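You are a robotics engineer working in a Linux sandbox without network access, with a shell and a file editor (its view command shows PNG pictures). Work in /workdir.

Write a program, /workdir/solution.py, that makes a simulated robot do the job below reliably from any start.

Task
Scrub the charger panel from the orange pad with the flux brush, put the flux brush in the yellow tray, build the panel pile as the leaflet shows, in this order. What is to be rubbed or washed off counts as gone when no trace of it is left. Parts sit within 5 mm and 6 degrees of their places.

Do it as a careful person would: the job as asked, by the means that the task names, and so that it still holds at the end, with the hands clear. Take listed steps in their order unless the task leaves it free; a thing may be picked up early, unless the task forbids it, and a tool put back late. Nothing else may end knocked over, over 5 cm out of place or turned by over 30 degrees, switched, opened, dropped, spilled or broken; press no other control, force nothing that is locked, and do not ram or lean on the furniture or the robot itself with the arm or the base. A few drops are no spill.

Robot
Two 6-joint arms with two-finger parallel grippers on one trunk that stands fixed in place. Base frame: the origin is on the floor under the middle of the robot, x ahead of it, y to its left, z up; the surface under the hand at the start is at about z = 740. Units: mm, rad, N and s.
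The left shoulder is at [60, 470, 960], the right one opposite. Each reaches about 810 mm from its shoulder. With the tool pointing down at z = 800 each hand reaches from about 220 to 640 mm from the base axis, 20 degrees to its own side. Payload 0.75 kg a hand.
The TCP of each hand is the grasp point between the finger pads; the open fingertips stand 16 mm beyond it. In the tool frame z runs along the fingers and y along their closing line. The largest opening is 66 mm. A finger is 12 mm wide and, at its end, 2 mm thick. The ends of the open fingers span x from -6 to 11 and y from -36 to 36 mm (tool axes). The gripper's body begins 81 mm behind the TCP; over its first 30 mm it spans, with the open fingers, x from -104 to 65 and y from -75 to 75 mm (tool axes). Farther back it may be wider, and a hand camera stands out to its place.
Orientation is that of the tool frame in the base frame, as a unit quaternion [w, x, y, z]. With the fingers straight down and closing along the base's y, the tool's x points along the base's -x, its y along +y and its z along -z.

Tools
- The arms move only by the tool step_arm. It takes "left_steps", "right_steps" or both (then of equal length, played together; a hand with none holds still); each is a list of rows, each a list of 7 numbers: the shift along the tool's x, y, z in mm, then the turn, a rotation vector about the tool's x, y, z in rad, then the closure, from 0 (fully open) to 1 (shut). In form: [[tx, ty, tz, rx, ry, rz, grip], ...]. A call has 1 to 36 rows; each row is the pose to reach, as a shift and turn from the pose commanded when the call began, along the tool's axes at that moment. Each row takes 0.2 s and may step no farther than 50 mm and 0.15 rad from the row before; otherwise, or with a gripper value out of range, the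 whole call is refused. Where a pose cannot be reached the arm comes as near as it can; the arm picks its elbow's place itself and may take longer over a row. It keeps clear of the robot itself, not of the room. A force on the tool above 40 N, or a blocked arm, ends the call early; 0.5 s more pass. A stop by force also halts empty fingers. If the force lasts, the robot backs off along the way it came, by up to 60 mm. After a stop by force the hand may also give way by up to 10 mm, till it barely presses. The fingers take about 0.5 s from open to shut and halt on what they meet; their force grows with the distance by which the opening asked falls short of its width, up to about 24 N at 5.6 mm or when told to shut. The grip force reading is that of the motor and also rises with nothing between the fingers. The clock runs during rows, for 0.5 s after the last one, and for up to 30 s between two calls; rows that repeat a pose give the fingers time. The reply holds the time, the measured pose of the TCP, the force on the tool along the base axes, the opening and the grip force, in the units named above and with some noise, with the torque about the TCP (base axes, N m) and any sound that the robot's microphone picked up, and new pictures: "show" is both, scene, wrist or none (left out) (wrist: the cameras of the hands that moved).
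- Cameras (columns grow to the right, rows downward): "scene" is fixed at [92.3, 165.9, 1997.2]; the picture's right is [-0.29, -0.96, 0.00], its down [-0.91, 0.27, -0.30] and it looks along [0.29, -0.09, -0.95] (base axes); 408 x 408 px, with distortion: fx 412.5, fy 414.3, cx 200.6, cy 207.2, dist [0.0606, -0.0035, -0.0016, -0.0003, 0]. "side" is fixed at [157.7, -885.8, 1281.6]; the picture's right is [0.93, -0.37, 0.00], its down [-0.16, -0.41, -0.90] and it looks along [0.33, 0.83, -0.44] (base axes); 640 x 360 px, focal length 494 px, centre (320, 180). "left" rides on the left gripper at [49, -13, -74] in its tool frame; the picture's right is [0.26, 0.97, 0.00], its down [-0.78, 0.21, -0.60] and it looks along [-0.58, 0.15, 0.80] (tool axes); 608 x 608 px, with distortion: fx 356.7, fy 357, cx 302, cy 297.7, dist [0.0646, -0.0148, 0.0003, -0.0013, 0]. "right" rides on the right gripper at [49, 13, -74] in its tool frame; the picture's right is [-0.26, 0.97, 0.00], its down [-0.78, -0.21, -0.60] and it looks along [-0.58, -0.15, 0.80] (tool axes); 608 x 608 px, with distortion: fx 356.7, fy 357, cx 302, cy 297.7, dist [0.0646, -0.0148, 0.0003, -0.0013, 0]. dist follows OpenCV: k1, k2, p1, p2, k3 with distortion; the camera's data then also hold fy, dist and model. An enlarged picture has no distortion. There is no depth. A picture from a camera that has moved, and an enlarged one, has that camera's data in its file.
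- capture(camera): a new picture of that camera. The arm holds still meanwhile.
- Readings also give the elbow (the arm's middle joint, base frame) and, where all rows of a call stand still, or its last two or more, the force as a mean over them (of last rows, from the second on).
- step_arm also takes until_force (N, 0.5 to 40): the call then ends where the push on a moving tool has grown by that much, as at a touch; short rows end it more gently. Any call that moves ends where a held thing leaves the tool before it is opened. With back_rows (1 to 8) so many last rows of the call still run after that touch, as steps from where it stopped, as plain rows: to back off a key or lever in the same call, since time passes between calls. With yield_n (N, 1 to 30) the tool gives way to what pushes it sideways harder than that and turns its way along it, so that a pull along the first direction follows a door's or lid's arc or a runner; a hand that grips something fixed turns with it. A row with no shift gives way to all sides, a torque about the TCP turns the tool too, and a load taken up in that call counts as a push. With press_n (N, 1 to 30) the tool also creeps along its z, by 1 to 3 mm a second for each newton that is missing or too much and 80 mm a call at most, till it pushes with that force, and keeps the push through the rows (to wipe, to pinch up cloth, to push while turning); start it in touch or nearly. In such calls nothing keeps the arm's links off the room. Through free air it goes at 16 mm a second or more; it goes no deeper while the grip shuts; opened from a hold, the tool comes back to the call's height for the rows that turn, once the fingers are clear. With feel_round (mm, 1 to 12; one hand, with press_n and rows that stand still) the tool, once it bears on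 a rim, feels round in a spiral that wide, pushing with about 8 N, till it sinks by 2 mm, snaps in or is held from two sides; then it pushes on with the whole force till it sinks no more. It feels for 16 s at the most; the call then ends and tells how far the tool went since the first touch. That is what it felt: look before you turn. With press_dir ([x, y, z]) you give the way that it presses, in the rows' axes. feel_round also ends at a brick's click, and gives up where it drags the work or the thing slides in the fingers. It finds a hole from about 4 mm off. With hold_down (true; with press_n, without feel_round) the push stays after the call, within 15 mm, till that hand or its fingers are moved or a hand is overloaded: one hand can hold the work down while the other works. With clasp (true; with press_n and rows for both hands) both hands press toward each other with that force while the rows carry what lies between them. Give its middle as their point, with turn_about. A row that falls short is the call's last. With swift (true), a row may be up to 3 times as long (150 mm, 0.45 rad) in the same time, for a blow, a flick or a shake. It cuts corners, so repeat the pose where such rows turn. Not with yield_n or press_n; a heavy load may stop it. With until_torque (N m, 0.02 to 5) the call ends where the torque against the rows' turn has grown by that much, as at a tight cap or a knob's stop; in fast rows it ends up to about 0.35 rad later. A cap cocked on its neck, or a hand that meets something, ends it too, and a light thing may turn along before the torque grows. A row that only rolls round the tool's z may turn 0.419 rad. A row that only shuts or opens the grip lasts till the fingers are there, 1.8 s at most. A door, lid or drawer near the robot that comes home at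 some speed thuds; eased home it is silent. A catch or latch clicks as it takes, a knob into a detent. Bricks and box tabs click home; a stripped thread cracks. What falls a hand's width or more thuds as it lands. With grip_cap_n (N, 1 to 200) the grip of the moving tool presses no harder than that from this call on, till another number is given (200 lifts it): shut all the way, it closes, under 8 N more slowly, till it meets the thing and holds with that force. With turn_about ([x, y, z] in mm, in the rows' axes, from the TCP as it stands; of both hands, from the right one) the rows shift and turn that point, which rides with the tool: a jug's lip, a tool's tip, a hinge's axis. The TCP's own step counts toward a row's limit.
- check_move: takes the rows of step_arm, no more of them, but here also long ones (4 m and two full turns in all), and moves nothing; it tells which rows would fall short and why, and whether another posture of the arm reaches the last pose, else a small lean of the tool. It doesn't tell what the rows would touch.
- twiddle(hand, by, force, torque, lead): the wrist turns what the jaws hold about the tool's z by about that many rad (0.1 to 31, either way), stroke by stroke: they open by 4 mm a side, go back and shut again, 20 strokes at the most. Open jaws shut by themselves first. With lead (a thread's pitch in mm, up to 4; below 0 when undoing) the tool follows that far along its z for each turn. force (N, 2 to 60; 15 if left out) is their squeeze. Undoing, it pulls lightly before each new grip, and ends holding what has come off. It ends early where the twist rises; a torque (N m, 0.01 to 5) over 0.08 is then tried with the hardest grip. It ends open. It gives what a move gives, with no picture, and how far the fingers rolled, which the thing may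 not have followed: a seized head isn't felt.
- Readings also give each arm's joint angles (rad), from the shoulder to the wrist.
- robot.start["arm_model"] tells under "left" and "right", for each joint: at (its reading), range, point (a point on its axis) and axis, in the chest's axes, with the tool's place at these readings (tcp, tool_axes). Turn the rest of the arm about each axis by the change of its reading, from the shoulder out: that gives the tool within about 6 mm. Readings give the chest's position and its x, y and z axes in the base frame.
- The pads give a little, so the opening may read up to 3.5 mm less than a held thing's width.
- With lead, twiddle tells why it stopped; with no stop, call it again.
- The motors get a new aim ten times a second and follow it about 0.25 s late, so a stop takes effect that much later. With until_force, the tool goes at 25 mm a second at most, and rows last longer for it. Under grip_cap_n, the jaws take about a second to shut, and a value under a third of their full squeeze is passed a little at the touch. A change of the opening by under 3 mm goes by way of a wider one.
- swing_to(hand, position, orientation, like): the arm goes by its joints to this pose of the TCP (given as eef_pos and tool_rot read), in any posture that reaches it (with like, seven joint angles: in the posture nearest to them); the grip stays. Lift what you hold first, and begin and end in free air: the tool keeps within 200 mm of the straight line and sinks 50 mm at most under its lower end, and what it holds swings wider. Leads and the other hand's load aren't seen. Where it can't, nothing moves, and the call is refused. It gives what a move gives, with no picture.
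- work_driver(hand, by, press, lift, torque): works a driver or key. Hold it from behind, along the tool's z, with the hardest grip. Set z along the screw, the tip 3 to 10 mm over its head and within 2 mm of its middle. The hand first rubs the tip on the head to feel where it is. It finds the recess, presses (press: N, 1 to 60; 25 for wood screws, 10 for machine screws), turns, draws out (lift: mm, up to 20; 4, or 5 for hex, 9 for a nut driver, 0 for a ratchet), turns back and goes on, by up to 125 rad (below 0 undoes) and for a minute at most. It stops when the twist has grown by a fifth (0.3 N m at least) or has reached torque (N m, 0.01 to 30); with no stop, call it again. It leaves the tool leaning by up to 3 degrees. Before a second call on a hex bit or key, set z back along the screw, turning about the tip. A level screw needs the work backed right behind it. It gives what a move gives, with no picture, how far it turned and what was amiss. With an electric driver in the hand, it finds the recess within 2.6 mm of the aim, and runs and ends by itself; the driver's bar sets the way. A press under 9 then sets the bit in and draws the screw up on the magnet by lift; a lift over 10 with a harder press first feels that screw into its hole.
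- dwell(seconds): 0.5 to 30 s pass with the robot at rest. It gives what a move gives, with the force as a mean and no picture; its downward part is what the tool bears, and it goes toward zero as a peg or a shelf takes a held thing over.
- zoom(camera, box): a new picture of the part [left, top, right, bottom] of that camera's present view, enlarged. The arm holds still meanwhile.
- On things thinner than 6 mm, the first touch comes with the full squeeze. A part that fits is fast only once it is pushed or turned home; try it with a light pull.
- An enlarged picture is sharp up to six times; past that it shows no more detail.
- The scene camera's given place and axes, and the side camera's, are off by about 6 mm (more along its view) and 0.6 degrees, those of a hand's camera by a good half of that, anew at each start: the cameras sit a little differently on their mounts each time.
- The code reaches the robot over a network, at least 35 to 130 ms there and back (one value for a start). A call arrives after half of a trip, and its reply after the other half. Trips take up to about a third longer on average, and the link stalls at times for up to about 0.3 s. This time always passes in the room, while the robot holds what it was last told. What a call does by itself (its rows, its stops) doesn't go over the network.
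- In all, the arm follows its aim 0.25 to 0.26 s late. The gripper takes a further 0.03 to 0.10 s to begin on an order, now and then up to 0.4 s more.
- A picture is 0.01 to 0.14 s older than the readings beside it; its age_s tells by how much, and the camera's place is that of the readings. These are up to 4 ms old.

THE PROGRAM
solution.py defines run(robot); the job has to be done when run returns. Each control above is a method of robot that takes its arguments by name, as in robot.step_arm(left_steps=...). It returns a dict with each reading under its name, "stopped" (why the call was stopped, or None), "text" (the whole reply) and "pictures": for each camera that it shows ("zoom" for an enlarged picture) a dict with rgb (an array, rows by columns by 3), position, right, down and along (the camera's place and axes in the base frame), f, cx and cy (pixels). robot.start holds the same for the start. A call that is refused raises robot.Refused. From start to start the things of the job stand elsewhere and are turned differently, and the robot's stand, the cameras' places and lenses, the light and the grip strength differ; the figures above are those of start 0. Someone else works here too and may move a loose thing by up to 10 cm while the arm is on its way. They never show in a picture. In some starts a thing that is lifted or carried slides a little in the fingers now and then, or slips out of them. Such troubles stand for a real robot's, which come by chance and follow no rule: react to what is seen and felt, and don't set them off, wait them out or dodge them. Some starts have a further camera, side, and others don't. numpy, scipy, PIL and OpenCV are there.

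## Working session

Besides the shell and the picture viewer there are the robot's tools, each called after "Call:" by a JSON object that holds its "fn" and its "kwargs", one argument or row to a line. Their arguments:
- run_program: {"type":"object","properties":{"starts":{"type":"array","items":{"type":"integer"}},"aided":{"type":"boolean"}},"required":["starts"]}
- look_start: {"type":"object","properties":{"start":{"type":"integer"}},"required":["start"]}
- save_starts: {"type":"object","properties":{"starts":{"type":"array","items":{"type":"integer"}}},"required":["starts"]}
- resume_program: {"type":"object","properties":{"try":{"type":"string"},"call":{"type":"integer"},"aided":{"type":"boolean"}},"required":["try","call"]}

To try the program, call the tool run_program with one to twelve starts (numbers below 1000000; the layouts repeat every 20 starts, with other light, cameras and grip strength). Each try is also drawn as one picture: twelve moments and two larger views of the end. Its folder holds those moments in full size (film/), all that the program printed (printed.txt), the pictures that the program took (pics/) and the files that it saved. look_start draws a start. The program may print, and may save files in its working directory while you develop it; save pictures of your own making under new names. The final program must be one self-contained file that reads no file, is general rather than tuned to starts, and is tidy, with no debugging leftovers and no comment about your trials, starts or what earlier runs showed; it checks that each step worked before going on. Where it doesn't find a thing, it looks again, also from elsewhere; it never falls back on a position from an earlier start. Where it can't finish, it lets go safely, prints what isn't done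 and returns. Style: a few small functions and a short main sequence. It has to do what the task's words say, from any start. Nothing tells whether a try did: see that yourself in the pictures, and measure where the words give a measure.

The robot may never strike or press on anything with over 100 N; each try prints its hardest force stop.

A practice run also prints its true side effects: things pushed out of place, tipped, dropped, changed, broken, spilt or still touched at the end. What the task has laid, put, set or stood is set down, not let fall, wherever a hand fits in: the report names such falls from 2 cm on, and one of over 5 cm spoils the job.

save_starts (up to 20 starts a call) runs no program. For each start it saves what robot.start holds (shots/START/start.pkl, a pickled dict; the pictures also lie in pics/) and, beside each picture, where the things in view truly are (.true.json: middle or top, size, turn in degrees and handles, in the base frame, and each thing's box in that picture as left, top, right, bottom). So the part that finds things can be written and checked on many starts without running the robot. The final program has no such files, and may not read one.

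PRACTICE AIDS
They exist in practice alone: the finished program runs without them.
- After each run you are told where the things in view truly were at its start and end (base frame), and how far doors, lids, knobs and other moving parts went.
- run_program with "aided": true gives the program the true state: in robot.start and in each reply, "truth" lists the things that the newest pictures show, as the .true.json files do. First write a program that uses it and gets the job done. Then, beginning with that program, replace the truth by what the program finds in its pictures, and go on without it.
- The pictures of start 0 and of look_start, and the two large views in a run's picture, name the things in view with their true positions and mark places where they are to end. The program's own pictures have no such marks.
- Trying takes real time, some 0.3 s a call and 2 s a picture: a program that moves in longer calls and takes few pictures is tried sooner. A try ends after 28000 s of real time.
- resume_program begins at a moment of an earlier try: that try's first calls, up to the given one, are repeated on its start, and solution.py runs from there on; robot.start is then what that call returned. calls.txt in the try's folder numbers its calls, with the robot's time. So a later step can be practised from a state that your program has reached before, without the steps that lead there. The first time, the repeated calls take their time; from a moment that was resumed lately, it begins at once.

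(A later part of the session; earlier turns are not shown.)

```bash
cd /workdir && cat src/a_base.py src/b_models.py src/c_vision.py
```

```text
import itertools
from dataclasses import dataclass, replace

import cv2
import numpy as np
from scipy.optimize import least_squares
from scipy.spatial.transform import Rotation

BENCH = 740.0
DEG = np.pi / 180
UP = np.array([0.0, 0.0, 1.0])


class Trouble(Exception):
    """A step did not work."""


# ---------------------------------------------------------------- poses

def rot(vector):
    return cv2.Rodrigues(np.asarray(vector, float))[0]


def pose(shift=(0, 0, 0), turn=(0, 0, 0)):
    T = np.eye(4)
    T[:3, :3], T[:3, 3] = rot(turn), shift
    return T


def flat(x, y, yaw, z=BENCH):
    return pose((x, y, z), (0, 0, yaw))


def axes(point, z, y):
    """The frame at a point with this z axis and a y axis as near to the given one as can be."""
    z = np.asarray(z, float) / np.linalg.norm(z)
    x = np.cross(y, z) / np.linalg.norm(np.cross(y, z))
    return np.vstack([np.c_[x, np.cross(z, x), z, point], [0, 0, 0, 1]])


def inv(T):
    return np.linalg.inv(T)


def twist(T):
    """Shift and rotation vector of a pose."""
    return np.r_[T[:3, 3], Rotation.from_matrix(T[:3, :3]).as_rotvec()]


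def apply(T, points):
    return np.asarray(points, float) @ T[:3, :3].T + T[:3, 3]


def yaw_of(T):
    return np.arctan2(T[1, 0], T[0, 0])


def slope(T):
    return np.hypot(*T[2, :2])


def raised(T, height):
    return pose((0, 0, height)) @ T


def distance(A, B):
    return np.linalg.norm(A[:3, 3] - B[:3, 3])


def spread(mm, degrees):
    return np.r_[np.broadcast_to(mm, 3), np.broadcast_to(degrees, 3) * DEG].astype(float)


# ---------------------------------------------------------------- what the things look like

TEAL, BLACK = (25, 100, 120), (34, 36, 42)
BOARD, PANEL, LAYER, FLOOR, TRAY, PAD = 1.6, 17.6, 18.2, 6.0, 4.0, 5.0
THICK = {'separator': 2.0, 'cover': 4.0}


@dataclass
class Model:
    parts: list        # coloured prisms, to draw it
    marks: list        # points that show well in a picture
    blocks: list       # boxes (low corner, high corner) to keep clear of
    back: tuple = ()   # further parts, and other marks, for a view of its underside


@dataclass(eq=False)
class Thing:
    kind: str
    T: np.ndarray
    doubted: np.ndarray = None     # its pose when a picture last seemed to show it gone
    fallen: bool = False           # it lies on other things or leans on them

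    @property
    def model(self):
        return MODELS[self.kind]

    def seen_from(self, C):
        """The parts to draw and the marks to look for."""
        if self.model.back and (C - self.T)[:3, 3] @ self.T[:3, 2] < 0:
            return self.model.parts + self.model.back[0], self.model.back[1]
        return self.model.parts, self.model.marks

    def off_its_face(self, way):
        """Its pose moved so far along the normal that points up."""
        return self.T @ pose((0, 0, way * np.sign(self.T[2, 2])))

    def shell(self, gap=25):
        """Points all over the outside of the thing, in its own frame."""
        return np.array([point for low, high in self.model.blocks for point in itertools.product(
            *(np.linspace(a, b, 2 + int((b - a) / gap)) for a, b in zip(low, high)))])


def rect(x, y, length, width):
    return np.array([[-1, -1], [1, -1], [1, 1], [-1, 1]]) * [length / 2, width / 2] + [x, y]


def disc(x, y, radius):
    angles = np.arange(12) * np.pi / 6
    return np.c_[np.cos(angles), np.sin(angles)] * radius + [x, y]


def level(outline, z):
    return np.c_[outline, np.full(len(outline), z)]


def grid(xs, ys, z):
    return np.dstack(np.meshgrid(xs, ys, z, indexing='ij'))


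def prism(outline, low, high, top, side=None, bottom=None, lean=(0, 0)):
    corners = np.r_[level(outline, low), level(np.add(outline, lean), high)]
    return corners, top, side or top, bottom or side or top


def rim(outline, z, gap):
    """Evenly spaced points round an outline."""
    return [point for a, b in zip(level(outline, z), np.roll(level(outline, z), -1, 0))
            for point in np.linspace(a, b, max(1, round(np.linalg.norm(b - a) / gap)), endpoint=False)]


def panel_back(x):
    """The chips on the solder side of one board."""
    large = [(-7.2, 22.3, 6.2, 4.4), (11.8, 20.4, 4.6, 4.6), (5.4, -30, 4.4, 3.4)]
    small = [(-11, 32), (-7.5, 32), (-4, 32), (-14, 28), (-14, 25), (1, 28), (7.5, 26), (15, 27), (1.5, 21), (0, 16), (-13.5, 14), (-10, 13),
             (-6.5, 12), (-3, 13), (7, 14), (10.5, 13), (14, 14), (12, 9), (-11.5, 7.5), (-7, 6), (-2, 7.5), (-3, 3), (-4, -9), (2.5, -9), (6, -10),
             (9, -14), (-10, -12), (-10, -15.5), (-10, -18.5), (-10, -22), (-14.5, -14), (-14.5, -20), (-4.5, -19), (0, -23), (-5, -25), (-11, -31)]
    chips = [rect(*chip) + [x, 0] for chip in large + [(*at, 2, 2) for at in small]]
    return [prism(chip, -0.4, -0.2, (50, 62, 70)) for chip in chips], [(x + dx, y, -0.4) for dx, y, *_ in large + small[1::8]]


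def panel_model():
    dark, slot = (45, 48, 52), (15, 50, 60)
    parts = [prism(rect(0, 0, 160, 86), 0, BOARD, (170, 170, 138), (110, 110, 85), (45, 185, 200))]
    marks = rim(rect(0, 0, 160, 86), BOARD / 2, 27)
    back = [], list(marks)
    for x in (-60, -20, 20, 60):
        parts += [prism(rect(x + 3, -8, 14, 20), BOARD, 5, dark),
                  prism(rect(x + 3, -8, 18.4, 16), 3, 15, (75, 88, 55)),
                  prism(rect(x + 3, -8, 16, 14), 15, 15.5, dark),
                  prism(rect(x + 3, -8, 10.8, 10.6), 15.5, 16.4, (200, 215, 130)),
                  prism(rect(x - 14.5, -7, 4.6, 6.5), BOARD, 5, dark),
                  prism(rect(x, 15.5, 9.4, 6.6), BOARD, 5, dark)]
        marks += [(x + 3 + dx, -8 + dy, 16.4) for dx in (-5.4, 5.4) for dy in (-5.3, 5.3)]
        marks += [(x - 14.5, -7, 5), (x, 15.5, 5), (x + 15.5, 1, 10), (x + 15.5, -7.5, 10), (x - 1.5, -28.5, 10)]
        for dx, y, radius, height, sleeve in ((-10, -31.1, 4.9, 14.6, (35, 105, 95)), (2, 27, 4.9, 17.1, (62, 62, 82)),
                                              (12.9, 21, 4.9, 17.1, (62, 62, 82)), (-10, 16, 2.5, 9.6, (62, 70, 85))):
            parts += [prism(disc(x + dx, y, radius), BOARD, height - 0.1, sleeve),
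                      prism(disc(x + dx, y, radius * 0.7), height - 0.1, height, (175, 190, 212))]
            marks.append((x + dx, y, height))
        parts += [prism(rect(x + dx, y, 2.8, 5.8), 4, 10, (35, 85, 170)) for dx, y in ((15.5, 1), (15.5, -7.5), (-1.5, -28.5))]
        cuts, ends = [rect(x - 10.8, 35, 8, 2.8)], [(x + 20, y) for y in (-35, -11, 37) if x < 60]
        if ends:
            cuts += [rect(x + 20, -23, 2, 24), [(x + 19.7, -5), (x + 20.3, -5), (x + 21.5, 37), (x + 18.5, 37)]]
        parts += [prism(cut, BOARD, BOARD + 0.1, slot) for cut in cuts]
        marks += [(*end, BOARD) for end in ends]
        chips, spots = panel_back(x)
        back = back[0] + chips + [prism(cut, -0.1, 0, slot) for cut in cuts], back[1] + spots + [(*end, 0) for end in ends]
    return Model(parts, marks, [((-80, -43, 0), (80, 43, PANEL))], back)


def carrier_model():
    parts = [prism(rect(0, 0, 216, 202), 0, FLOOR, (48, 48, 55), BLACK),
             prism(rect(0, -96, 62, 4.5), FLOOR, FLOOR + 0.1, (150, 150, 155))]
    marks, blocks = rim(rect(0, 0, 216, 202), FLOOR / 2, 18), [((-108, -101, 0), (108, 101, FLOOR))]
    for sx, sy in itertools.product((-1, 1), repeat=2):
        for wing, flare in ((rect(92.5 * sx, 96.5 * sy, 25, 3), (0, 4 * sy)), (rect(103.5 * sx, 85.5 * sy, 3, 25), (4 * sx, 0))):
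            parts += [prism(wing, z, z + 16, BLACK) for z in (FLOOR, 20, 36, 52)] + [prism(wing, 68, 76, BLACK, lean=flare)]
            both = np.r_[wing, wing + flare]
            blocks.append(((*both.min(0), 0), (*both.max(0), 76)))
    return Model(parts, marks, blocks)


def brush_model():
    spine = np.array([(-91, 24.5), (-5, 6), (17, -9), (26, -11.7), (92, -11.7)])
    half = np.array([[0, 6.2], [0, 6.6], [0, 6], [0, 5], [0, 5]])
    parts = [prism(rect(57, -24, 61, 15.5), -4, 4, (40, 42, 46))]
    for share, top, colour in ((1, 2, (26, 32, 38)), (0.6, 6, (58, 64, 72))):
        low, high = spine - half * share, spine + half * share
        parts += [prism([low[i], low[i + 1], high[i + 1], high[i]], top - 4, top, colour) for i in range(4)]
    bristles = [(26.3, -21), (26.3, -32), (87.5, -32), (87.5, -21), (92, -16)]
    marks = rim(np.r_[(spine - half)[:3], bristles, (spine + half)[::-1]], 0, 10)
    return Model(parts, marks, [((-91, 8, -7), (-45, 31, 7)), ((-45, -16, -7), (26, 20, 7)), ((26, -31.5, -7), (92, -7, 7))])


def tray_model():
    walls = [rect(s * 50, 0, 4, 236) for s in (-1, 1)] + [rect(0, s * 117.5, 101, 4) for s in (-1, 1)]
    parts = [prism(rect(0, 0, 100, 235), 0, TRAY, (185, 165, 25))] + [prism(w, 0, 20, (200, 180, 40), (150, 130, 20)) for w in walls]
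    return Model(parts, rim(rect(0, 0, 105, 240), 20, 25), [((*w.min(0), 0), (*w.max(0), 20)) for w in walls] + [((-50, -117, 0), (50, 117, 1))])


def holder_model():
    prongs = [rect(x + dx, y, 3, 22) for x in (-40, 0, 40) for dx in (-4, 4) for y in (-66, 66)]
    parts = [prism(rect(0, 0, 104, 180), 0, 5, (80, 90, 108))] + [prism(p, 5, 45, (70, 82, 95)) for p in prongs]
    return Model(parts, rim(rect(0, 0, 104, 180), 5, 30), [((-52, -90, 0), (52, 90, 45))])


def slab_model(length, width, low, high, face, edge, gap=22):
    outline = rect(0, 0, length, width)
    return Model([prism(outline, low, high, face, edge, face)], rim(outline, (low + high) / 2, gap),
                 [((-length / 2, -width / 2, low), (length / 2, width / 2, high))])


MODELS = {'panel': panel_model(), 'carrier': carrier_model(), 'brush': brush_model(), 'tray': tray_model(),
          'holder': holder_model(), 'pad': slab_model(190, 100, 0, PAD, (160, 80, 42), (120, 60, 30)),
          'separator': slab_model(200, 186, -1, 1, (150, 170, 192), (185, 200, 220)),
          'cover': slab_model(200, 186, -2, 2, (110, 98, 75), (150, 135, 110)),
          'leaflet': slab_model(420, 297, -3, 0, (175, 185, 195), (175, 185, 195), 40)}
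ON_ITS_SIDE = pose((0, 0, 7))
PARTS_DOWN = pose((0, 0, PANEL), (np.pi, 0, 0))
RESTING = {'panel': [np.eye(4), PARTS_DOWN], 'brush': [ON_ITS_SIDE, ON_ITS_SIDE @ pose(turn=(np.pi, 0, 0))],
           'separator': [pose((0, 0, 1))], 'cover': [pose((0, 0, 2))]}
LEANING = pose((0, 67.5, 132), (63 * DEG, 0, 0))
RACK = [('holder', np.eye(4))] + [(kind, axes((x + 93 * tilt, 0, 98), (1, 0, -tilt), (0, 0, 1))) for kind, x, tilt in
                                  (('separator', 40, 0.033), ('separator', 0, 0.033), ('cover', -40, 0.0))]


# ---------------------------------------------------------------- seeing

@dataclass
class View:
    """A picture without distortion, its camera matrix and the camera's pose."""
    rgb: np.ndarray
    K: np.ndarray
    C: np.ndarray
    hidden: np.ndarray = None

    @classmethod
    def of(cls, picture, C, blockers=()):
        """Blockers are balls (x, y, z, radius) that stand in the way."""
        K = np.array([[picture['f'], 0, picture['cx']], [0, picture.get('fy', picture['f']), picture['cy']], [0, 0, 1]], float)
        rgb = np.asarray(picture['rgb'], np.uint8)
        maps = cv2.initUndistortRectifyMap(K, np.array(picture.get('dist', [0] * 5), float), None, K, rgb.shape[1::-1], cv2.CV_32FC2)
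        view = cls(cv2.remap(rgb, maps[0], None, cv2.INTER_CUBIC), K, C)
        view.hidden = cv2.remap(np.zeros(rgb.shape[:2], np.uint8), maps[0], None, cv2.INTER_NEAREST, borderValue=1)
        for ball in blockers:
            depth = (ball[:3] - C[:3, 3]) @ C[:3, 2]
            if depth > ball[3] + 5:
                cv2.circle(view.hidden, view.pixels(ball[:3]).astype(int).tolist(), int(ball[3] * K[0, 0] / depth), 1, -1)
        return view

    def pixels(self, points):
        local = (np.asarray(points) - self.C[:3, 3]) @ self.C[:3, :3]
        return local[..., :2] / np.maximum(local[..., 2:], 1) * self.K[[0, 1], [0, 1]] + self.K[:2, 2]

    def colours(self, points):
        """The picture's colours at a grid of points."""
        return np.float32(cv2.remap(self.rgb, np.float32(self.pixels(points)), None, cv2.INTER_LINEAR))

    def turned(self, C, K, size):
        """What a camera in the same place sees that is turned to C and has the matrix K."""
        H = K @ C[:3, :3].T @ self.C[:3, :3] @ inv(self.K)
        blur = max(0.01, 0.4 * self.K[0, 0] / K[0, 0])
        rgb = cv2.warpPerspective(cv2.GaussianBlur(self.rgb, (0, 0), blur), H, size, borderValue=TEAL)
        return View(rgb, K, C, cv2.warpPerspective(self.hidden, H, size, flags=cv2.INTER_NEAREST, borderValue=1))

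    def changed_since(self, before):
        """The picture with all hidden that looks as it did in an earlier one of the same fixed camera."""
        old = replace(before, C=self.C).turned(self.C, self.K, self.rgb.shape[1::-1])
        change = np.abs(cv2.GaussianBlur(np.float32(self.rgb) - old.rgb, (0, 0), 1)).max(-1)
        return replace(self, hidden=self.hidden | (change < 14))

    def reduced(self, points, fineness=1.9):
        """The picture made so small that the nearer ones of these points have about so many pixels to the mm."""
        scale = np.clip(self.K[0, 0] / np.percentile(np.linalg.norm(points - self.C[:3, 3], axis=1), 25) / fineness, 1, 2.2)
        size = tuple(int(length / scale) for length in self.rgb.shape[1::-1])
        return self.turned(self.C, self.K / [[scale], [scale], [1]], size) if scale > 1.1 else self

    def facing(self, point, reach, step, along=None):
        """A square view round a point, `reach` mm to each side, `step` mm to the pixel."""
        C = axes(self.C[:3, 3], point - self.C[:3, 3] if along is None else along, self.C[:3, 1] if along is None else (0, -1, 0))
        local, size = apply(inv(C), point), int(2 * reach / step)
        f = local[2] / step
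        K = np.array([[f, 0, size / 2 - local[0] / step], [0, f, size / 2 - local[1] / step], [0, 0, 1]])
        return self.turned(C, K, (size, size))


def draw(view, things, fine=3):
    """The things as this camera would see them on the bench, and which of them each pixel shows (from 1)."""
    rows, columns = view.rgb.shape[:2]
    image, jobs = np.full((rows * fine, columns * fine, 4), (*TEAL, 0), np.uint8), []
    for number, thing in enumerate(things, 1):
        height = round(thing.T[2, 3] + 100 * thing.fallen, 1)
        for corners, *colours in thing.seen_from(view.C)[0]:
            points = apply(thing.T, corners)
            offsets = points - view.C[:3, 3]
            if (offsets @ view.C[:3, 2]).min() > 5:
                jobs.append((height + np.sign(thing.T[2, 2]) * round(corners[:, 2].mean(), 1), -np.linalg.norm(offsets.mean(0)), number, points, colours))
    for _, _, number, points, (top, side, bottom) in sorted(jobs, key=lambda job: job[:2]):
        corners = np.round(((view.pixels(points) + 0.5) * fine - 0.5) * 16).astype(np.int32)
        low, high = np.split(corners, 2)
        cv2.fillConvexPoly(image, cv2.convexHull(corners), (*side, number), shift=4)
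        if cv2.contourArea(high, True) < 0:
            cv2.fillConvexPoly(image, high, (*top, number), shift=4)
        if cv2.contourArea(low, True) > 0:
            cv2.fillConvexPoly(image, low, (*bottom, number), shift=4)
    rgb = cv2.resize(image[..., :3], (columns, rows), interpolation=cv2.INTER_AREA)
    return cv2.GaussianBlur(rgb, (0, 0), 0.7), image[fine // 2::fine, fine // 2::fine, 3]


def moved(things, D):
    return [replace(thing, T=D @ thing.T) for thing in things]


def likeness(view, things, margin=3):
    """How well a drawing of the things fits the picture at each shift; the middle of the map is no shift."""
    drawn, owner = draw(view, things, 2)
    mask = cv2.dilate((owner > 0).astype(np.uint8), np.ones((2 * margin + 1,) * 2))
    x, y, w, h = cv2.boundingRect(mask)
    if min(w, h) < 4:
        return np.zeros(owner.shape, np.float32)
    real = np.where(view.hidden[..., None] > 0, np.uint8(TEAL), view.rgb)
    rows, columns = owner.shape
    real = cv2.copyMakeBorder(real, *[max(rows, columns) // 2 + 1] * 4, cv2.BORDER_CONSTANT, value=TEAL)
    real = real[y + 1:y + h + rows, x + 1:x + w + columns].astype(np.float32)
    weight = mask[y:y + h, x:x + w].astype(np.float32)
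    patch = drawn[y:y + h, x:x + w].astype(np.float32)
    patch = (patch - patch[weight > 0].mean(0)) * weight[..., None]
    sums = [cv2.matchTemplate(np.ascontiguousarray(layer), weight, cv2.TM_CCORR) for layer in (*cv2.split(real), (real ** 2).sum(2))]
    variance = sums[3] - sum(s ** 2 for s in sums[:3]) / weight.sum()
    energy = (patch ** 2).sum()
    return cv2.matchTemplate(real, patch, cv2.TM_CCORR) / np.sqrt(energy * np.maximum(variance, 0.2 * energy))


def search(view, things, centre, reach, turns, step, along=None):
    """Rough matches, best first, as (score, motion): the things turn about the line of sight and shift across it."""
    size = max(np.linalg.norm(apply(t.T, t.shell()) - centre, axis=1).max() for t in things)
    small = view.facing(centre, reach + size, step, along)
    hub, found = pose(centre) @ pose(turn=twist(small.C)[3:]), []
    for turn in turns:
        spin = hub @ pose(turn=(0, 0, turn)) @ inv(hub)
        scores = likeness(small, moved(things, spin))
        for row, column in np.argwhere((scores > 0.25) & (scores == cv2.dilate(scores, np.ones((9, 9))))):
            shift = (np.array([column, row]) - len(scores) // 2) * step
            if np.abs(shift).max() <= reach:
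                found.append((float(scores[row, column]), pose(hub[:3, :2] @ shift) @ spin))
    return sorted(found, key=lambda item: -item[0])


def detail(rgb):
    """A picture's sharp changes of colour and brightness, without its soft shadows."""
    logs = np.log(np.float32(rgb) + 50)
    logs -= 0.7 * logs.mean(2, keepdims=True)
    return cv2.GaussianBlur(logs, (0, 0), 1.0) - cv2.GaussianBlur(logs, (0, 0), 3.8)


def agreement(view, things, others=()):
    """How well the things explain those details of the picture that the others don't, 1 at best."""
    (drawn, owner), bare = draw(view, [*things, *others]), detail(draw(view, others)[0])
    mask = cv2.dilate(np.uint8((owner > 0) & (owner <= len(things))), np.ones((5, 5))) > view.hidden
    a, b = (detail(drawn) - bare)[mask], (detail(view.rgb) - bare)[mask]
    return (a * b).sum() / np.sqrt((a * a).sum() * (b * b).sum() + 1e-9)


def match_patch(real, patch, reach):
    """Where a patch lies in a piece of picture, and a matrix that drops the direction in which it can't tell."""
    scores = cv2.matchTemplate(real, patch, cv2.TM_CCOEFF_NORMED)
    away = (np.mgrid[-reach:reach + 1, -reach:reach + 1] ** 2).sum(0) / reach ** 2
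    row, column = np.unravel_index(np.argmax((scores - 0.03 * away)[1:-1, 1:-1]), (2 * reach - 1,) * 2)
    s = scores[row:row + 3, column:column + 3]
    if s[1, 1] < 0.45:
        return None
    mixed = (s[2, 2] + s[0, 0] - s[0, 2] - s[2, 0]) / 4
    bend = -np.array([[s[1, 2] + s[1, 0] - 2 * s[1, 1], mixed], [mixed, s[2, 1] + s[0, 1] - 2 * s[1, 1]]])
    finer = np.clip(np.linalg.pinv(bend, 0.1) @ [s[1, 2] - s[1, 0], s[2, 1] - s[0, 1]] / 2, -1, 1)
    slopes = np.reshape(np.gradient(patch.astype(float), axis=(1, 0)), (2, -1))
    strength, directions = np.linalg.eigh(slopes @ slopes.T)
    return finer + [column + 1 - reach, row + 1 - reach], (directions * np.sqrt(np.clip(strength / strength[1] * 1.15 - 0.15, 0, 1))).T


def match(view, things, others, reach, half=9):
    """The marks found in the picture, as (thing's index, mark, pixel, weight), and how many were in sight.
    What lies loose in the carrier doesn't tell where the carrier is."""
    drawn, owner = draw(view, things + others)
    pad, found, visible = half + reach, [], 0
    real, drawn = cv2.copyMakeBorder(detail(view.rgb), *[pad] * 4, cv2.BORDER_CONSTANT), detail(drawn)
    for index, thing in enumerate(things[:1] if things[0].kind == 'carrier' else things):
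        marks = thing.seen_from(view.C)[1]
        for mark, pixel in zip(marks, view.pixels(apply(thing.T, marks))):
            x, y = np.round(pixel).astype(int)
            if not (half <= x < drawn.shape[1] - half and half <= y < drawn.shape[0] - half):
                continue
            window = np.s_[y - half:y + half + 1, x - half:x + half + 1]
            if view.hidden[window].any() or drawn[window].std() < 0.003 or index + 1 not in owner[y - 2:y + 3, x - 2:x + 3]:
                continue
            visible += 1
            hit = match_patch(real[y:y + 2 * pad + 1, x:x + 2 * pad + 1], drawn[window], reach)
            if hit:
                found.append((index, mark, pixel + hit[0], hit[1]))
    return [np.array(column) for column in zip(*found)], visible


def misses(view, poses, matches):
    index, marks, pixels, weights = matches
    T = np.array(poses)[index]
    points = np.einsum('nij,nj->ni', T[:, :3, :3], marks) + T[:, :3, 3]
    return np.einsum('nij,nj->ni', weights, view.pixels(points) - pixels)


@dataclass
class Fit:
    D: np.ndarray            # the motion that takes the things to where they are seen
    matches: list = None
    good: int = 0
    visible: int = 0

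    def holds(self, least=10, share=0.6):
        return self.good >= max(least, share * self.visible)


def fit(view, things, frame, sigma, others=(), start=np.eye(4), reaches=(10, 4, 3)):
    """Move the things together till their drawing fits the picture; sigma is their freedom along the frame's axes."""
    def motion(x):
        return frame @ pose(x[:3], x[3:]) @ back

    def errors(x):
        D = motion(x)
        return misses(view, [D @ thing.T for thing in things], matches)

    back = inv(frame)
    x = twist(back @ start @ frame)
    for reach in reaches:
        matches, visible = match(view, moved(things, motion(x)), list(others), reach)
        if not matches:
            return Fit(motion(x), visible=visible)
        for slack in (reach, reach / 2, 2, 1, 1):
            trust = 2 / np.sqrt(1 + (errors(x) ** 2).sum(1, keepdims=True) / slack ** 2)
            at, *beside = [np.r_[(errors(y) * trust).ravel(), y / sigma] for y in x + np.eye(7, 6, -1) * 1e-5]
            x = x - np.linalg.lstsq((beside - at).T / 1e-5, at, rcond=None)[0]
    good = np.linalg.norm(errors(x), axis=1) < 2.8
    return Fit(motion(x), [column[good] for column in matches], int(good.sum()), visible)
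```

```bash
cd /workdir && cat src/d_arm.py
```

```text
# ---------------------------------------------------------------- the arms

SIDE = {'left': 1.0, 'right': -1.0}
UPPER_ARM, CRANK, FOREARM, HAND = 305.85, 0.19595, 300.0, 199.7
LOW = np.array([-2.0, -1.5, 0.50, -2.9, 0.22, -2.9])
HIGH = np.array([2.2, 1.19, 2.8, 2.9, 2.08, 2.9])
SLACK = np.array([0.1, 0.025, 0.15, 0.1, 0.1, 0.1])
PARKED = np.array([1.85, -0.8, 2.25, 0.0, 1.6, 0.6])
LOOKOUT = np.array([0.75, -0.4, 1.75, 0.0, 1.65, 0.25])
FRICTION = np.array([2.0, 13.0, 6.0, 3.5, 4.0, 3.0]) / 1000
LEVER = np.array([550.0, 550.0, 400.0, 200.0, 200.0, 100.0])
WIDE = 66.0


def turns(axis, angles):
    """A stack of rotations about the y (1) or z (2) axis."""
    R = np.tile(np.eye(3), (len(angles), 1, 1))
    i, j = (axis + 1) % 3, (axis + 2) % 3
    R[:, i, i] = R[:, j, j] = np.cos(angles)
    R[:, j, i], R[:, i, j] = np.sin(angles), -np.sin(angles)
    return R


def links(hand, q):
    """Shoulder, elbows, wrists and tool poses for a stack of joint vectors."""
    q = np.atleast_2d(q) * [-SIDE[hand], 1, 1, -SIDE[hand], 1, -SIDE[hand]]
    shoulder, waist = np.array([60, 470 * SIDE[hand], 960]), turns(2, q[:, 0])
    elbow = shoulder + UPPER_ARM * (waist @ turns(1, q[:, 1] + CRANK))[:, :, 2]
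    forearm = waist @ turns(1, q[:, 1] + q[:, 2])
    wrist, T = elbow + FOREARM * forearm[:, :, 2], np.tile(np.eye(4), (len(q), 1, 1))
    T[:, :3, :3] = forearm @ turns(2, q[:, 3]) @ turns(1, q[:, 4]) @ turns(2, q[:, 5])
    T[:, :3, 3] = wrist + HAND * T[:, :3, 2]
    return shoulder, elbow, wrist, T


def forward(hand, q):
    return links(hand, q)[3][0]


def inverse(hand, T, slack=0.0):
    """The joints that put the tool at T, or None."""
    way = T[:3, 3] - HAND * T[:3, 2] - [60, 470 * SIDE[hand], 960]
    length, heading, sign = np.linalg.norm(way), np.arctan2(way[1], way[0]), -SIDE[hand]
    bend = np.arccos(np.clip((length ** 2 - UPPER_ARM ** 2 - FOREARM ** 2) / (2 * UPPER_ARM * FOREARM), -1, 1))
    lift = np.arccos(way[2] / length) - np.arctan2(FOREARM * np.sin(bend), UPPER_ARM + FOREARM * np.cos(bend))
    M = (rot((0, 0, heading)) @ rot((0, lift + bend, 0))).T @ T[:3, :3]
    q = np.array([sign * heading, lift - CRANK, bend + CRANK, sign * np.arctan2(M[1, 2], M[0, 2]),
                  np.arccos(np.clip(M[2, 2], -1, 1)), sign * np.arctan2(M[2, 1], -M[2, 0])])
    return q if np.all(q > LOW - slack) and np.all(q < HIGH + slack) else None


def outreach(q):
    """How far the wrist is out from the shoulder's axis."""
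    return UPPER_ARM * np.sin(q[1] + CRANK) + FOREARM * np.sin(q[1] + q[2])


def sag(q):
    """How far each joint hangs behind its command under the arm's weight."""
    return np.array([0, 3.2e-5 * outreach(q), 0.0075, 0, 0, 0])


def finger_balls(opening):
    return np.array([(x + sx * wide, sy * (opening / 2 + out), z, radius) for sx in (-1, 1) for sy in (-1, 1)
                     for x, wide, out, z, radius in ((2.5, 3, 1, 13, 3), (2, 5, 2, 7, 3.5), (2, 7, 3.5, 0, 4), (2, 9, 5.5, -9, 5),
                                                     (1, 11, 8, -19, 6), (1, 14, 10, -30, 8), (0, 16, 12, -44, 10), (0, 14, 14, -62, 12))])


def body_balls(hand):
    rail = [(x, y, z, 8) for x in (-14, 14) for y in np.linspace(-69, 69, 9) for z in (-87, -101)]
    lens = [(55, -14.5 * SIDE[hand], -86, 12), (35, -12 * SIDE[hand], -92, 8), (26, 25, -104, 7), (26, -25, -104, 7)]
    return np.array(rail + lens + [(-98, 0, -122, 25), (-72, 0, -130, 24), (-45, 0, -130, 18), (-10, 0, -123, 32), (0, 0, -160, 36)])


def gaps(balls, blocks):
    """For each set of balls, the least gap to any of the blocks (inverse poses, half sizes)."""
    back, half = blocks
    local = np.abs(np.einsum('bij,npj->npbi', back[:, :3, :3], balls[..., :3], optimize=True) + back[:, :3, 3]) - half
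    outside = np.linalg.norm(np.maximum(local, 0), axis=-1) + np.minimum(local.max(-1), 0)
    return (outside.min(-1) - balls[..., 3]).min(-1)


def between(A, B, mm=8.0, rad=0.04):
    """Poses on the straight way from A to B, without A."""
    turn = twist(inv(A) @ B)[3:]
    count = int(max(distance(A, B) / mm, np.linalg.norm(turn) / rad)) + 1
    return [pose((B[:3, 3] - A[:3, 3]) * k) @ A @ pose(turn=turn * k) for k in np.arange(1, count + 1) / count]


def joint_line(a, b, mm=25.0):
    return np.linspace(a, b, 2 + int(np.abs(b - a) @ LEVER / mm))


class Arm:
    def __init__(self, cell, hand):
        self.cell, self.hand = cell, hand
        self.errors = np.zeros(12)           # offsets of the six joints and of the camera on its mount
        self.mount = inv(self.read_pose()) @ camera_pose(cell.robot.start['pictures'][hand])
        self.sent = self.read_joints()
        self.bias, self.band = np.zeros(6), FRICTION.copy()
        self.heading = np.zeros(6)
        self.opening, self.width = WIDE, 0.0
        self.held = self.hold = self.in_hand = self.came_from = None

    def reading(self, name):
        return self.cell.reply[f'{self.hand}_{name}']

    def read_pose(self):
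        return pose(self.reading('eef_pos'), Rotation.from_quat(np.roll(self.reading('tool_rot'), -1)).as_rotvec())

    def read_joints(self):
        return np.delete(np.array(self.reading('joint angles'), float), 2)

    @property
    def q(self):
        return self.read_joints() + self.errors[:6]

    @property
    def tool(self):
        return forward(self.hand, self.q)

    def camera(self, joints, errors):
        return forward(self.hand, joints + errors[:6]) @ self.mount @ pose(errors[6:9], errors[9:])

    def balls(self, q, opening=None, load=None, skip=0):
        """The arm as balls (x, y, z, radius) for a stack of joint vectors, without the first `skip` rings of the fingers."""
        fingers = finger_balls(self.opening if opening is None else opening).reshape(4, -1, 4)[:, skip:].reshape(-1, 4)
        local = np.vstack([fingers, body_balls(self.hand)] + ([] if load is None else [level(load, 1.0)]))
        shoulder, elbow, wrist, T = links(self.hand, q)
        points = [np.einsum('nij,pj->npi', T[:, :3, :3], local[:, :3]) + T[:, None, :3, 3]]
        points += [(a + (b - a) * k)[:, None] for a, b in ((wrist, elbow), (elbow, shoulder)) for k in np.arange(6) / 6]
        radii = np.r_[local[:, 3], [36] * 6, [45] * 6]
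        return np.dstack([np.hstack(points), np.tile(radii, (len(T), 1))])

    def boxes(self):
        """The arm as it stands, as boxes (frame, low corner, high corner)."""
        shoulder, elbow, wrist, T = (np.squeeze(part) for part in links(self.hand, self.q))
        rings = finger_balls(self.opening).reshape(4, -1, 4).swapaxes(0, 1).reshape(-1, 4)
        parts = np.split(rings, [16, 24]) + np.split(body_balls(self.hand), [36, 38, 43])
        limbs = [(axes(a, b - a, np.cross(wrist - elbow, elbow - shoulder)), (-r, -r, -r), (r, r, np.linalg.norm(b - a) + r))
                 for a, b, r in ((wrist, elbow, 36), (elbow, shoulder, 45))]
        return limbs + [(T, (part[:, :3] - part[:, 3:]).min(0), (part[:, :3] + part[:, 3:]).max(0)) for part in parts]

    def clearance(self, q, blocks, **how):
        """The least gap to the blocks, of the hand to its own arm and of the wrist to the shoulder's axis, for a stack of joint vectors."""
        balls = self.balls(q, **how)
        hand, own = balls[:, :-14, None], balls[:, None, -10:]
        inner = (np.linalg.norm(hand[..., :3] - own[..., :3], axis=-1) - hand[..., 3] - own[..., 3]).min((1, 2))
        return np.min([gaps(balls, blocks), inner + 15, outreach(np.atleast_2d(q).T) - 65], axis=0)

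    def load(self):
        return None if self.held is None else apply(self.in_hand, self.held.shell())

    def send(self, commands, openings):
        """Play joint commands as rows."""
        poses = links(self.hand, commands)[3]
        while len(poses):
            back, rows = inv(forward(self.hand, self.sent)), []
            while len(rows) < min(36, len(poses)) and (not rows or np.linalg.norm(rows[-1][3:6]) < 2.2):
                rows.append([*map(float, twist(back @ poses[len(rows)])), float(1 - openings[len(rows)] / WIDE)])
            stopped = self.cell.call('step_arm', **{f'{self.hand}_steps': rows})['stopped']
            count = len(rows)
            self.sent, self.opening = commands[count - 1], openings[count - 1]
            if stopped or np.abs(self.read_joints() - self.sent).max() > 0.13:
                self.take_over()
                raise Trouble(f'the {self.hand} arm stopped: {stopped or "it fell short"}')
            poses, commands, openings = poses[count:], commands[count:], openings[count:]

    def take_over(self):
        """Command the place where the arm stands, so that later rows start from a known pose."""
        self.sent, self.heading = self.read_joints() - sag(self.q), np.zeros(6)
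        T = forward(self.hand, self.sent)
        self.cell.call('swing_to', hand=self.hand, position=T[:3, 3].tolist(), like=np.insert(self.sent, 2, 0).tolist(),
                       orientation=np.roll(Rotation.from_matrix(T[:3, :3]).as_quat(), 1).tolist())

    def follow(self, path, openings=None, pace=1.0, dead=0.25):
        """Go through joint vectors; each joint's command leads by its sag and its friction."""
        openings = np.broadcast_to(self.opening if openings is None else openings, len(path))
        commands, grips, turned = [self.sent], [self.opening], self.q
        for q, opening in zip(path, openings):
            going = np.abs(q - turned) * LEVER > dead
            self.heading = np.where(going, np.sign(q - turned), self.heading)
            turned = np.where(going, q, turned)
            commands.append(q - self.errors[:6] - sag(q) + self.bias + self.heading * self.band)
            grips.append(opening)
        commands, poses = np.array(commands), links(self.hand, commands)[3]
        rows = [max(distance(a, b) / 42, np.linalg.norm(twist(inv(a) @ b)[3:]) / 0.115, np.abs(p - q).max() / 0.2, abs(wider) / 40) / pace + 1e-6
                for a, b, p, q, wider in zip(poses, poses[1:], commands, commands[1:], np.diff(grips))]
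        clock = np.r_[0, np.cumsum(rows)]
        ticks = np.linspace(0, clock[-1], int(clock[-1]) + 2)[1:]
        ticks = np.r_[ticks, ticks[-1]]
        self.send(np.array([np.interp(ticks, clock, column) for column in commands.T]).T, np.interp(ticks, clock, grips))

    def learn(self):
        """Note how far the command leads each joint that has just come to rest in free air."""
        seen = self.sent - self.read_joints() + sag(self.q)
        news = np.clip(seen - self.bias - self.heading * self.band, -0.012, 0.012) * np.abs(self.heading)
        self.bias = np.clip(self.bias + 0.55 * news, -0.02, 0.02)
        self.band = np.clip(self.band + 0.15 * news * self.heading, FRICTION / 2, FRICTION * 2)

    def settle(self, q, within=1.0, tries=5):
        for _ in range(tries):
            self.learn()
            off = twist(inv(self.tool) @ forward(self.hand, q))
            if np.linalg.norm(off[:3]) < within and np.linalg.norm(off[3:]) < within * 0.006:
                break
            still = np.abs(q - self.q) * LEVER < 0.4 * within
            self.heading[still] = 0
            self.follow([np.where(still, self.q, q)], dead=0.01)

    def glide(self, *poses, openings=None, pace=0.5, within=None):
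        """Move the tool on straight lines; with `within`, correct it till it is that many mm from the last pose."""
        legs = [between(A, B) for A, B in zip((self.tool,) + poses, poses)]
        path = [inverse(self.hand, T, SLACK) for leg in legs for T in leg]
        if any(q is None for q in path) or np.abs(np.diff([self.q] + path, axis=0)).max() > 1:
            raise Trouble(f'the {self.hand} arm cannot reach')
        if openings is not None:
            openings = np.interp(np.arange(len(path)) + 1, np.cumsum([0] + [len(leg) for leg in legs]), [self.opening, *openings])
        self.follow(path, openings, pace)
        if within:
            self.settle(path[-1], within)

    def grip(self, opening):
        self.send(np.array([self.sent] * 2), [opening] * 2)
        return self.reading('grip_width')

    def route(self, goal, margin=22):
        """Joint vectors on a free way to the goal: straight, else up, across and down, else by way of random postures."""
        blocks, load, start = self.cell.blocks(self, [self.held], PANEL), self.load(), self.q
        ends = np.minimum(self.clearance([start, goal], blocks, load=load) - 2, margin)

        def free(a, b):
            path = joint_line(a, b)
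            need = np.minimum(margin, np.minimum(*[gap + np.abs(path - end) @ LEVER / 25 for gap, end in zip(ends, (start, goal))]))
            return all(np.all(self.clearance(path[k::4], blocks, load=load) > need[k::4]) for k in range(min(4, len(path))))

        def plain_ways():
            yield [start, goal]
            poses = links(self.hand, [start, goal])[3]
            for top, inward in itertools.product(poses[:, 2, 3].max() + [5, 30, 60, 100], (0, 40)):
                yield [start, *(inverse(self.hand, pose((-inward, 0, top - T[2, 3])) @ T) for T in poses), goal]

        def effort(way):
            return (np.abs(np.diff(way, axis=0)) @ LEVER).sum() + (load is not None) * 3 * links(self.hand, way)[3][:, 2, 3].max()

        plain = (way for way in plain_ways() if all(q is not None for q in way) and all(map(free, way, way[1:])))
        trees, rng, ways = ([[start]], [[goal]]), np.random.default_rng(0), list(itertools.islice(plain, 1))
        for attempt in range(0 if ways else 600):
            if ways and attempt > 25:
                break
            via = start + (goal - start) * rng.choice([0, 1, rng.random()]) + [0, -0.2, 0, 0, 0, 0]
            via = np.clip(via + rng.normal(size=6) * [0.4, 0.4, 0.4, 0.6, 0.5, 0.8] * min(1.5, 0.3 + attempt / 60), LOW, HIGH)
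            if self.clearance(via, blocks, load=load)[0] < margin:
                continue
            nearest = [[tree[0]] + sorted(tree[1:], key=lambda way: np.abs(way[-1] - via) @ LEVER)[:2] for tree in trees]
            grown = [next((way + [via] for way in near if free(way[-1], via)), None) for near in nearest]
            if all(grown):
                ways.append(grown[0] + grown[1][-2::-1])
            for tree, way in zip(trees, grown):
                tree += [way] if way else []
        if not ways:
            raise Trouble(f'no free way for the {self.hand} arm')
        way = min(ways, key=effort)
        return np.vstack([joint_line(a, b, 15)[1:] for a, b in zip(way, way[1:])])

    def travel(self, goal, within=None, opening=None):
        """Go to a pose or a joint vector round whatever is in the way."""
        goal = goal if goal.ndim == 1 else inverse(self.hand, goal, SLACK)
        if goal is None:
            raise Trouble(f'the {self.hand} arm cannot reach')
        self.follow(self.route(goal), opening)
        if within:
            self.settle(goal, within)

    def park(self):
        if np.abs(self.q - PARKED).max() > 0.15:
            self.travel(PARKED)


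def camera_pose(picture):
    return axes(picture['position'], picture['along'], picture['down'])
```

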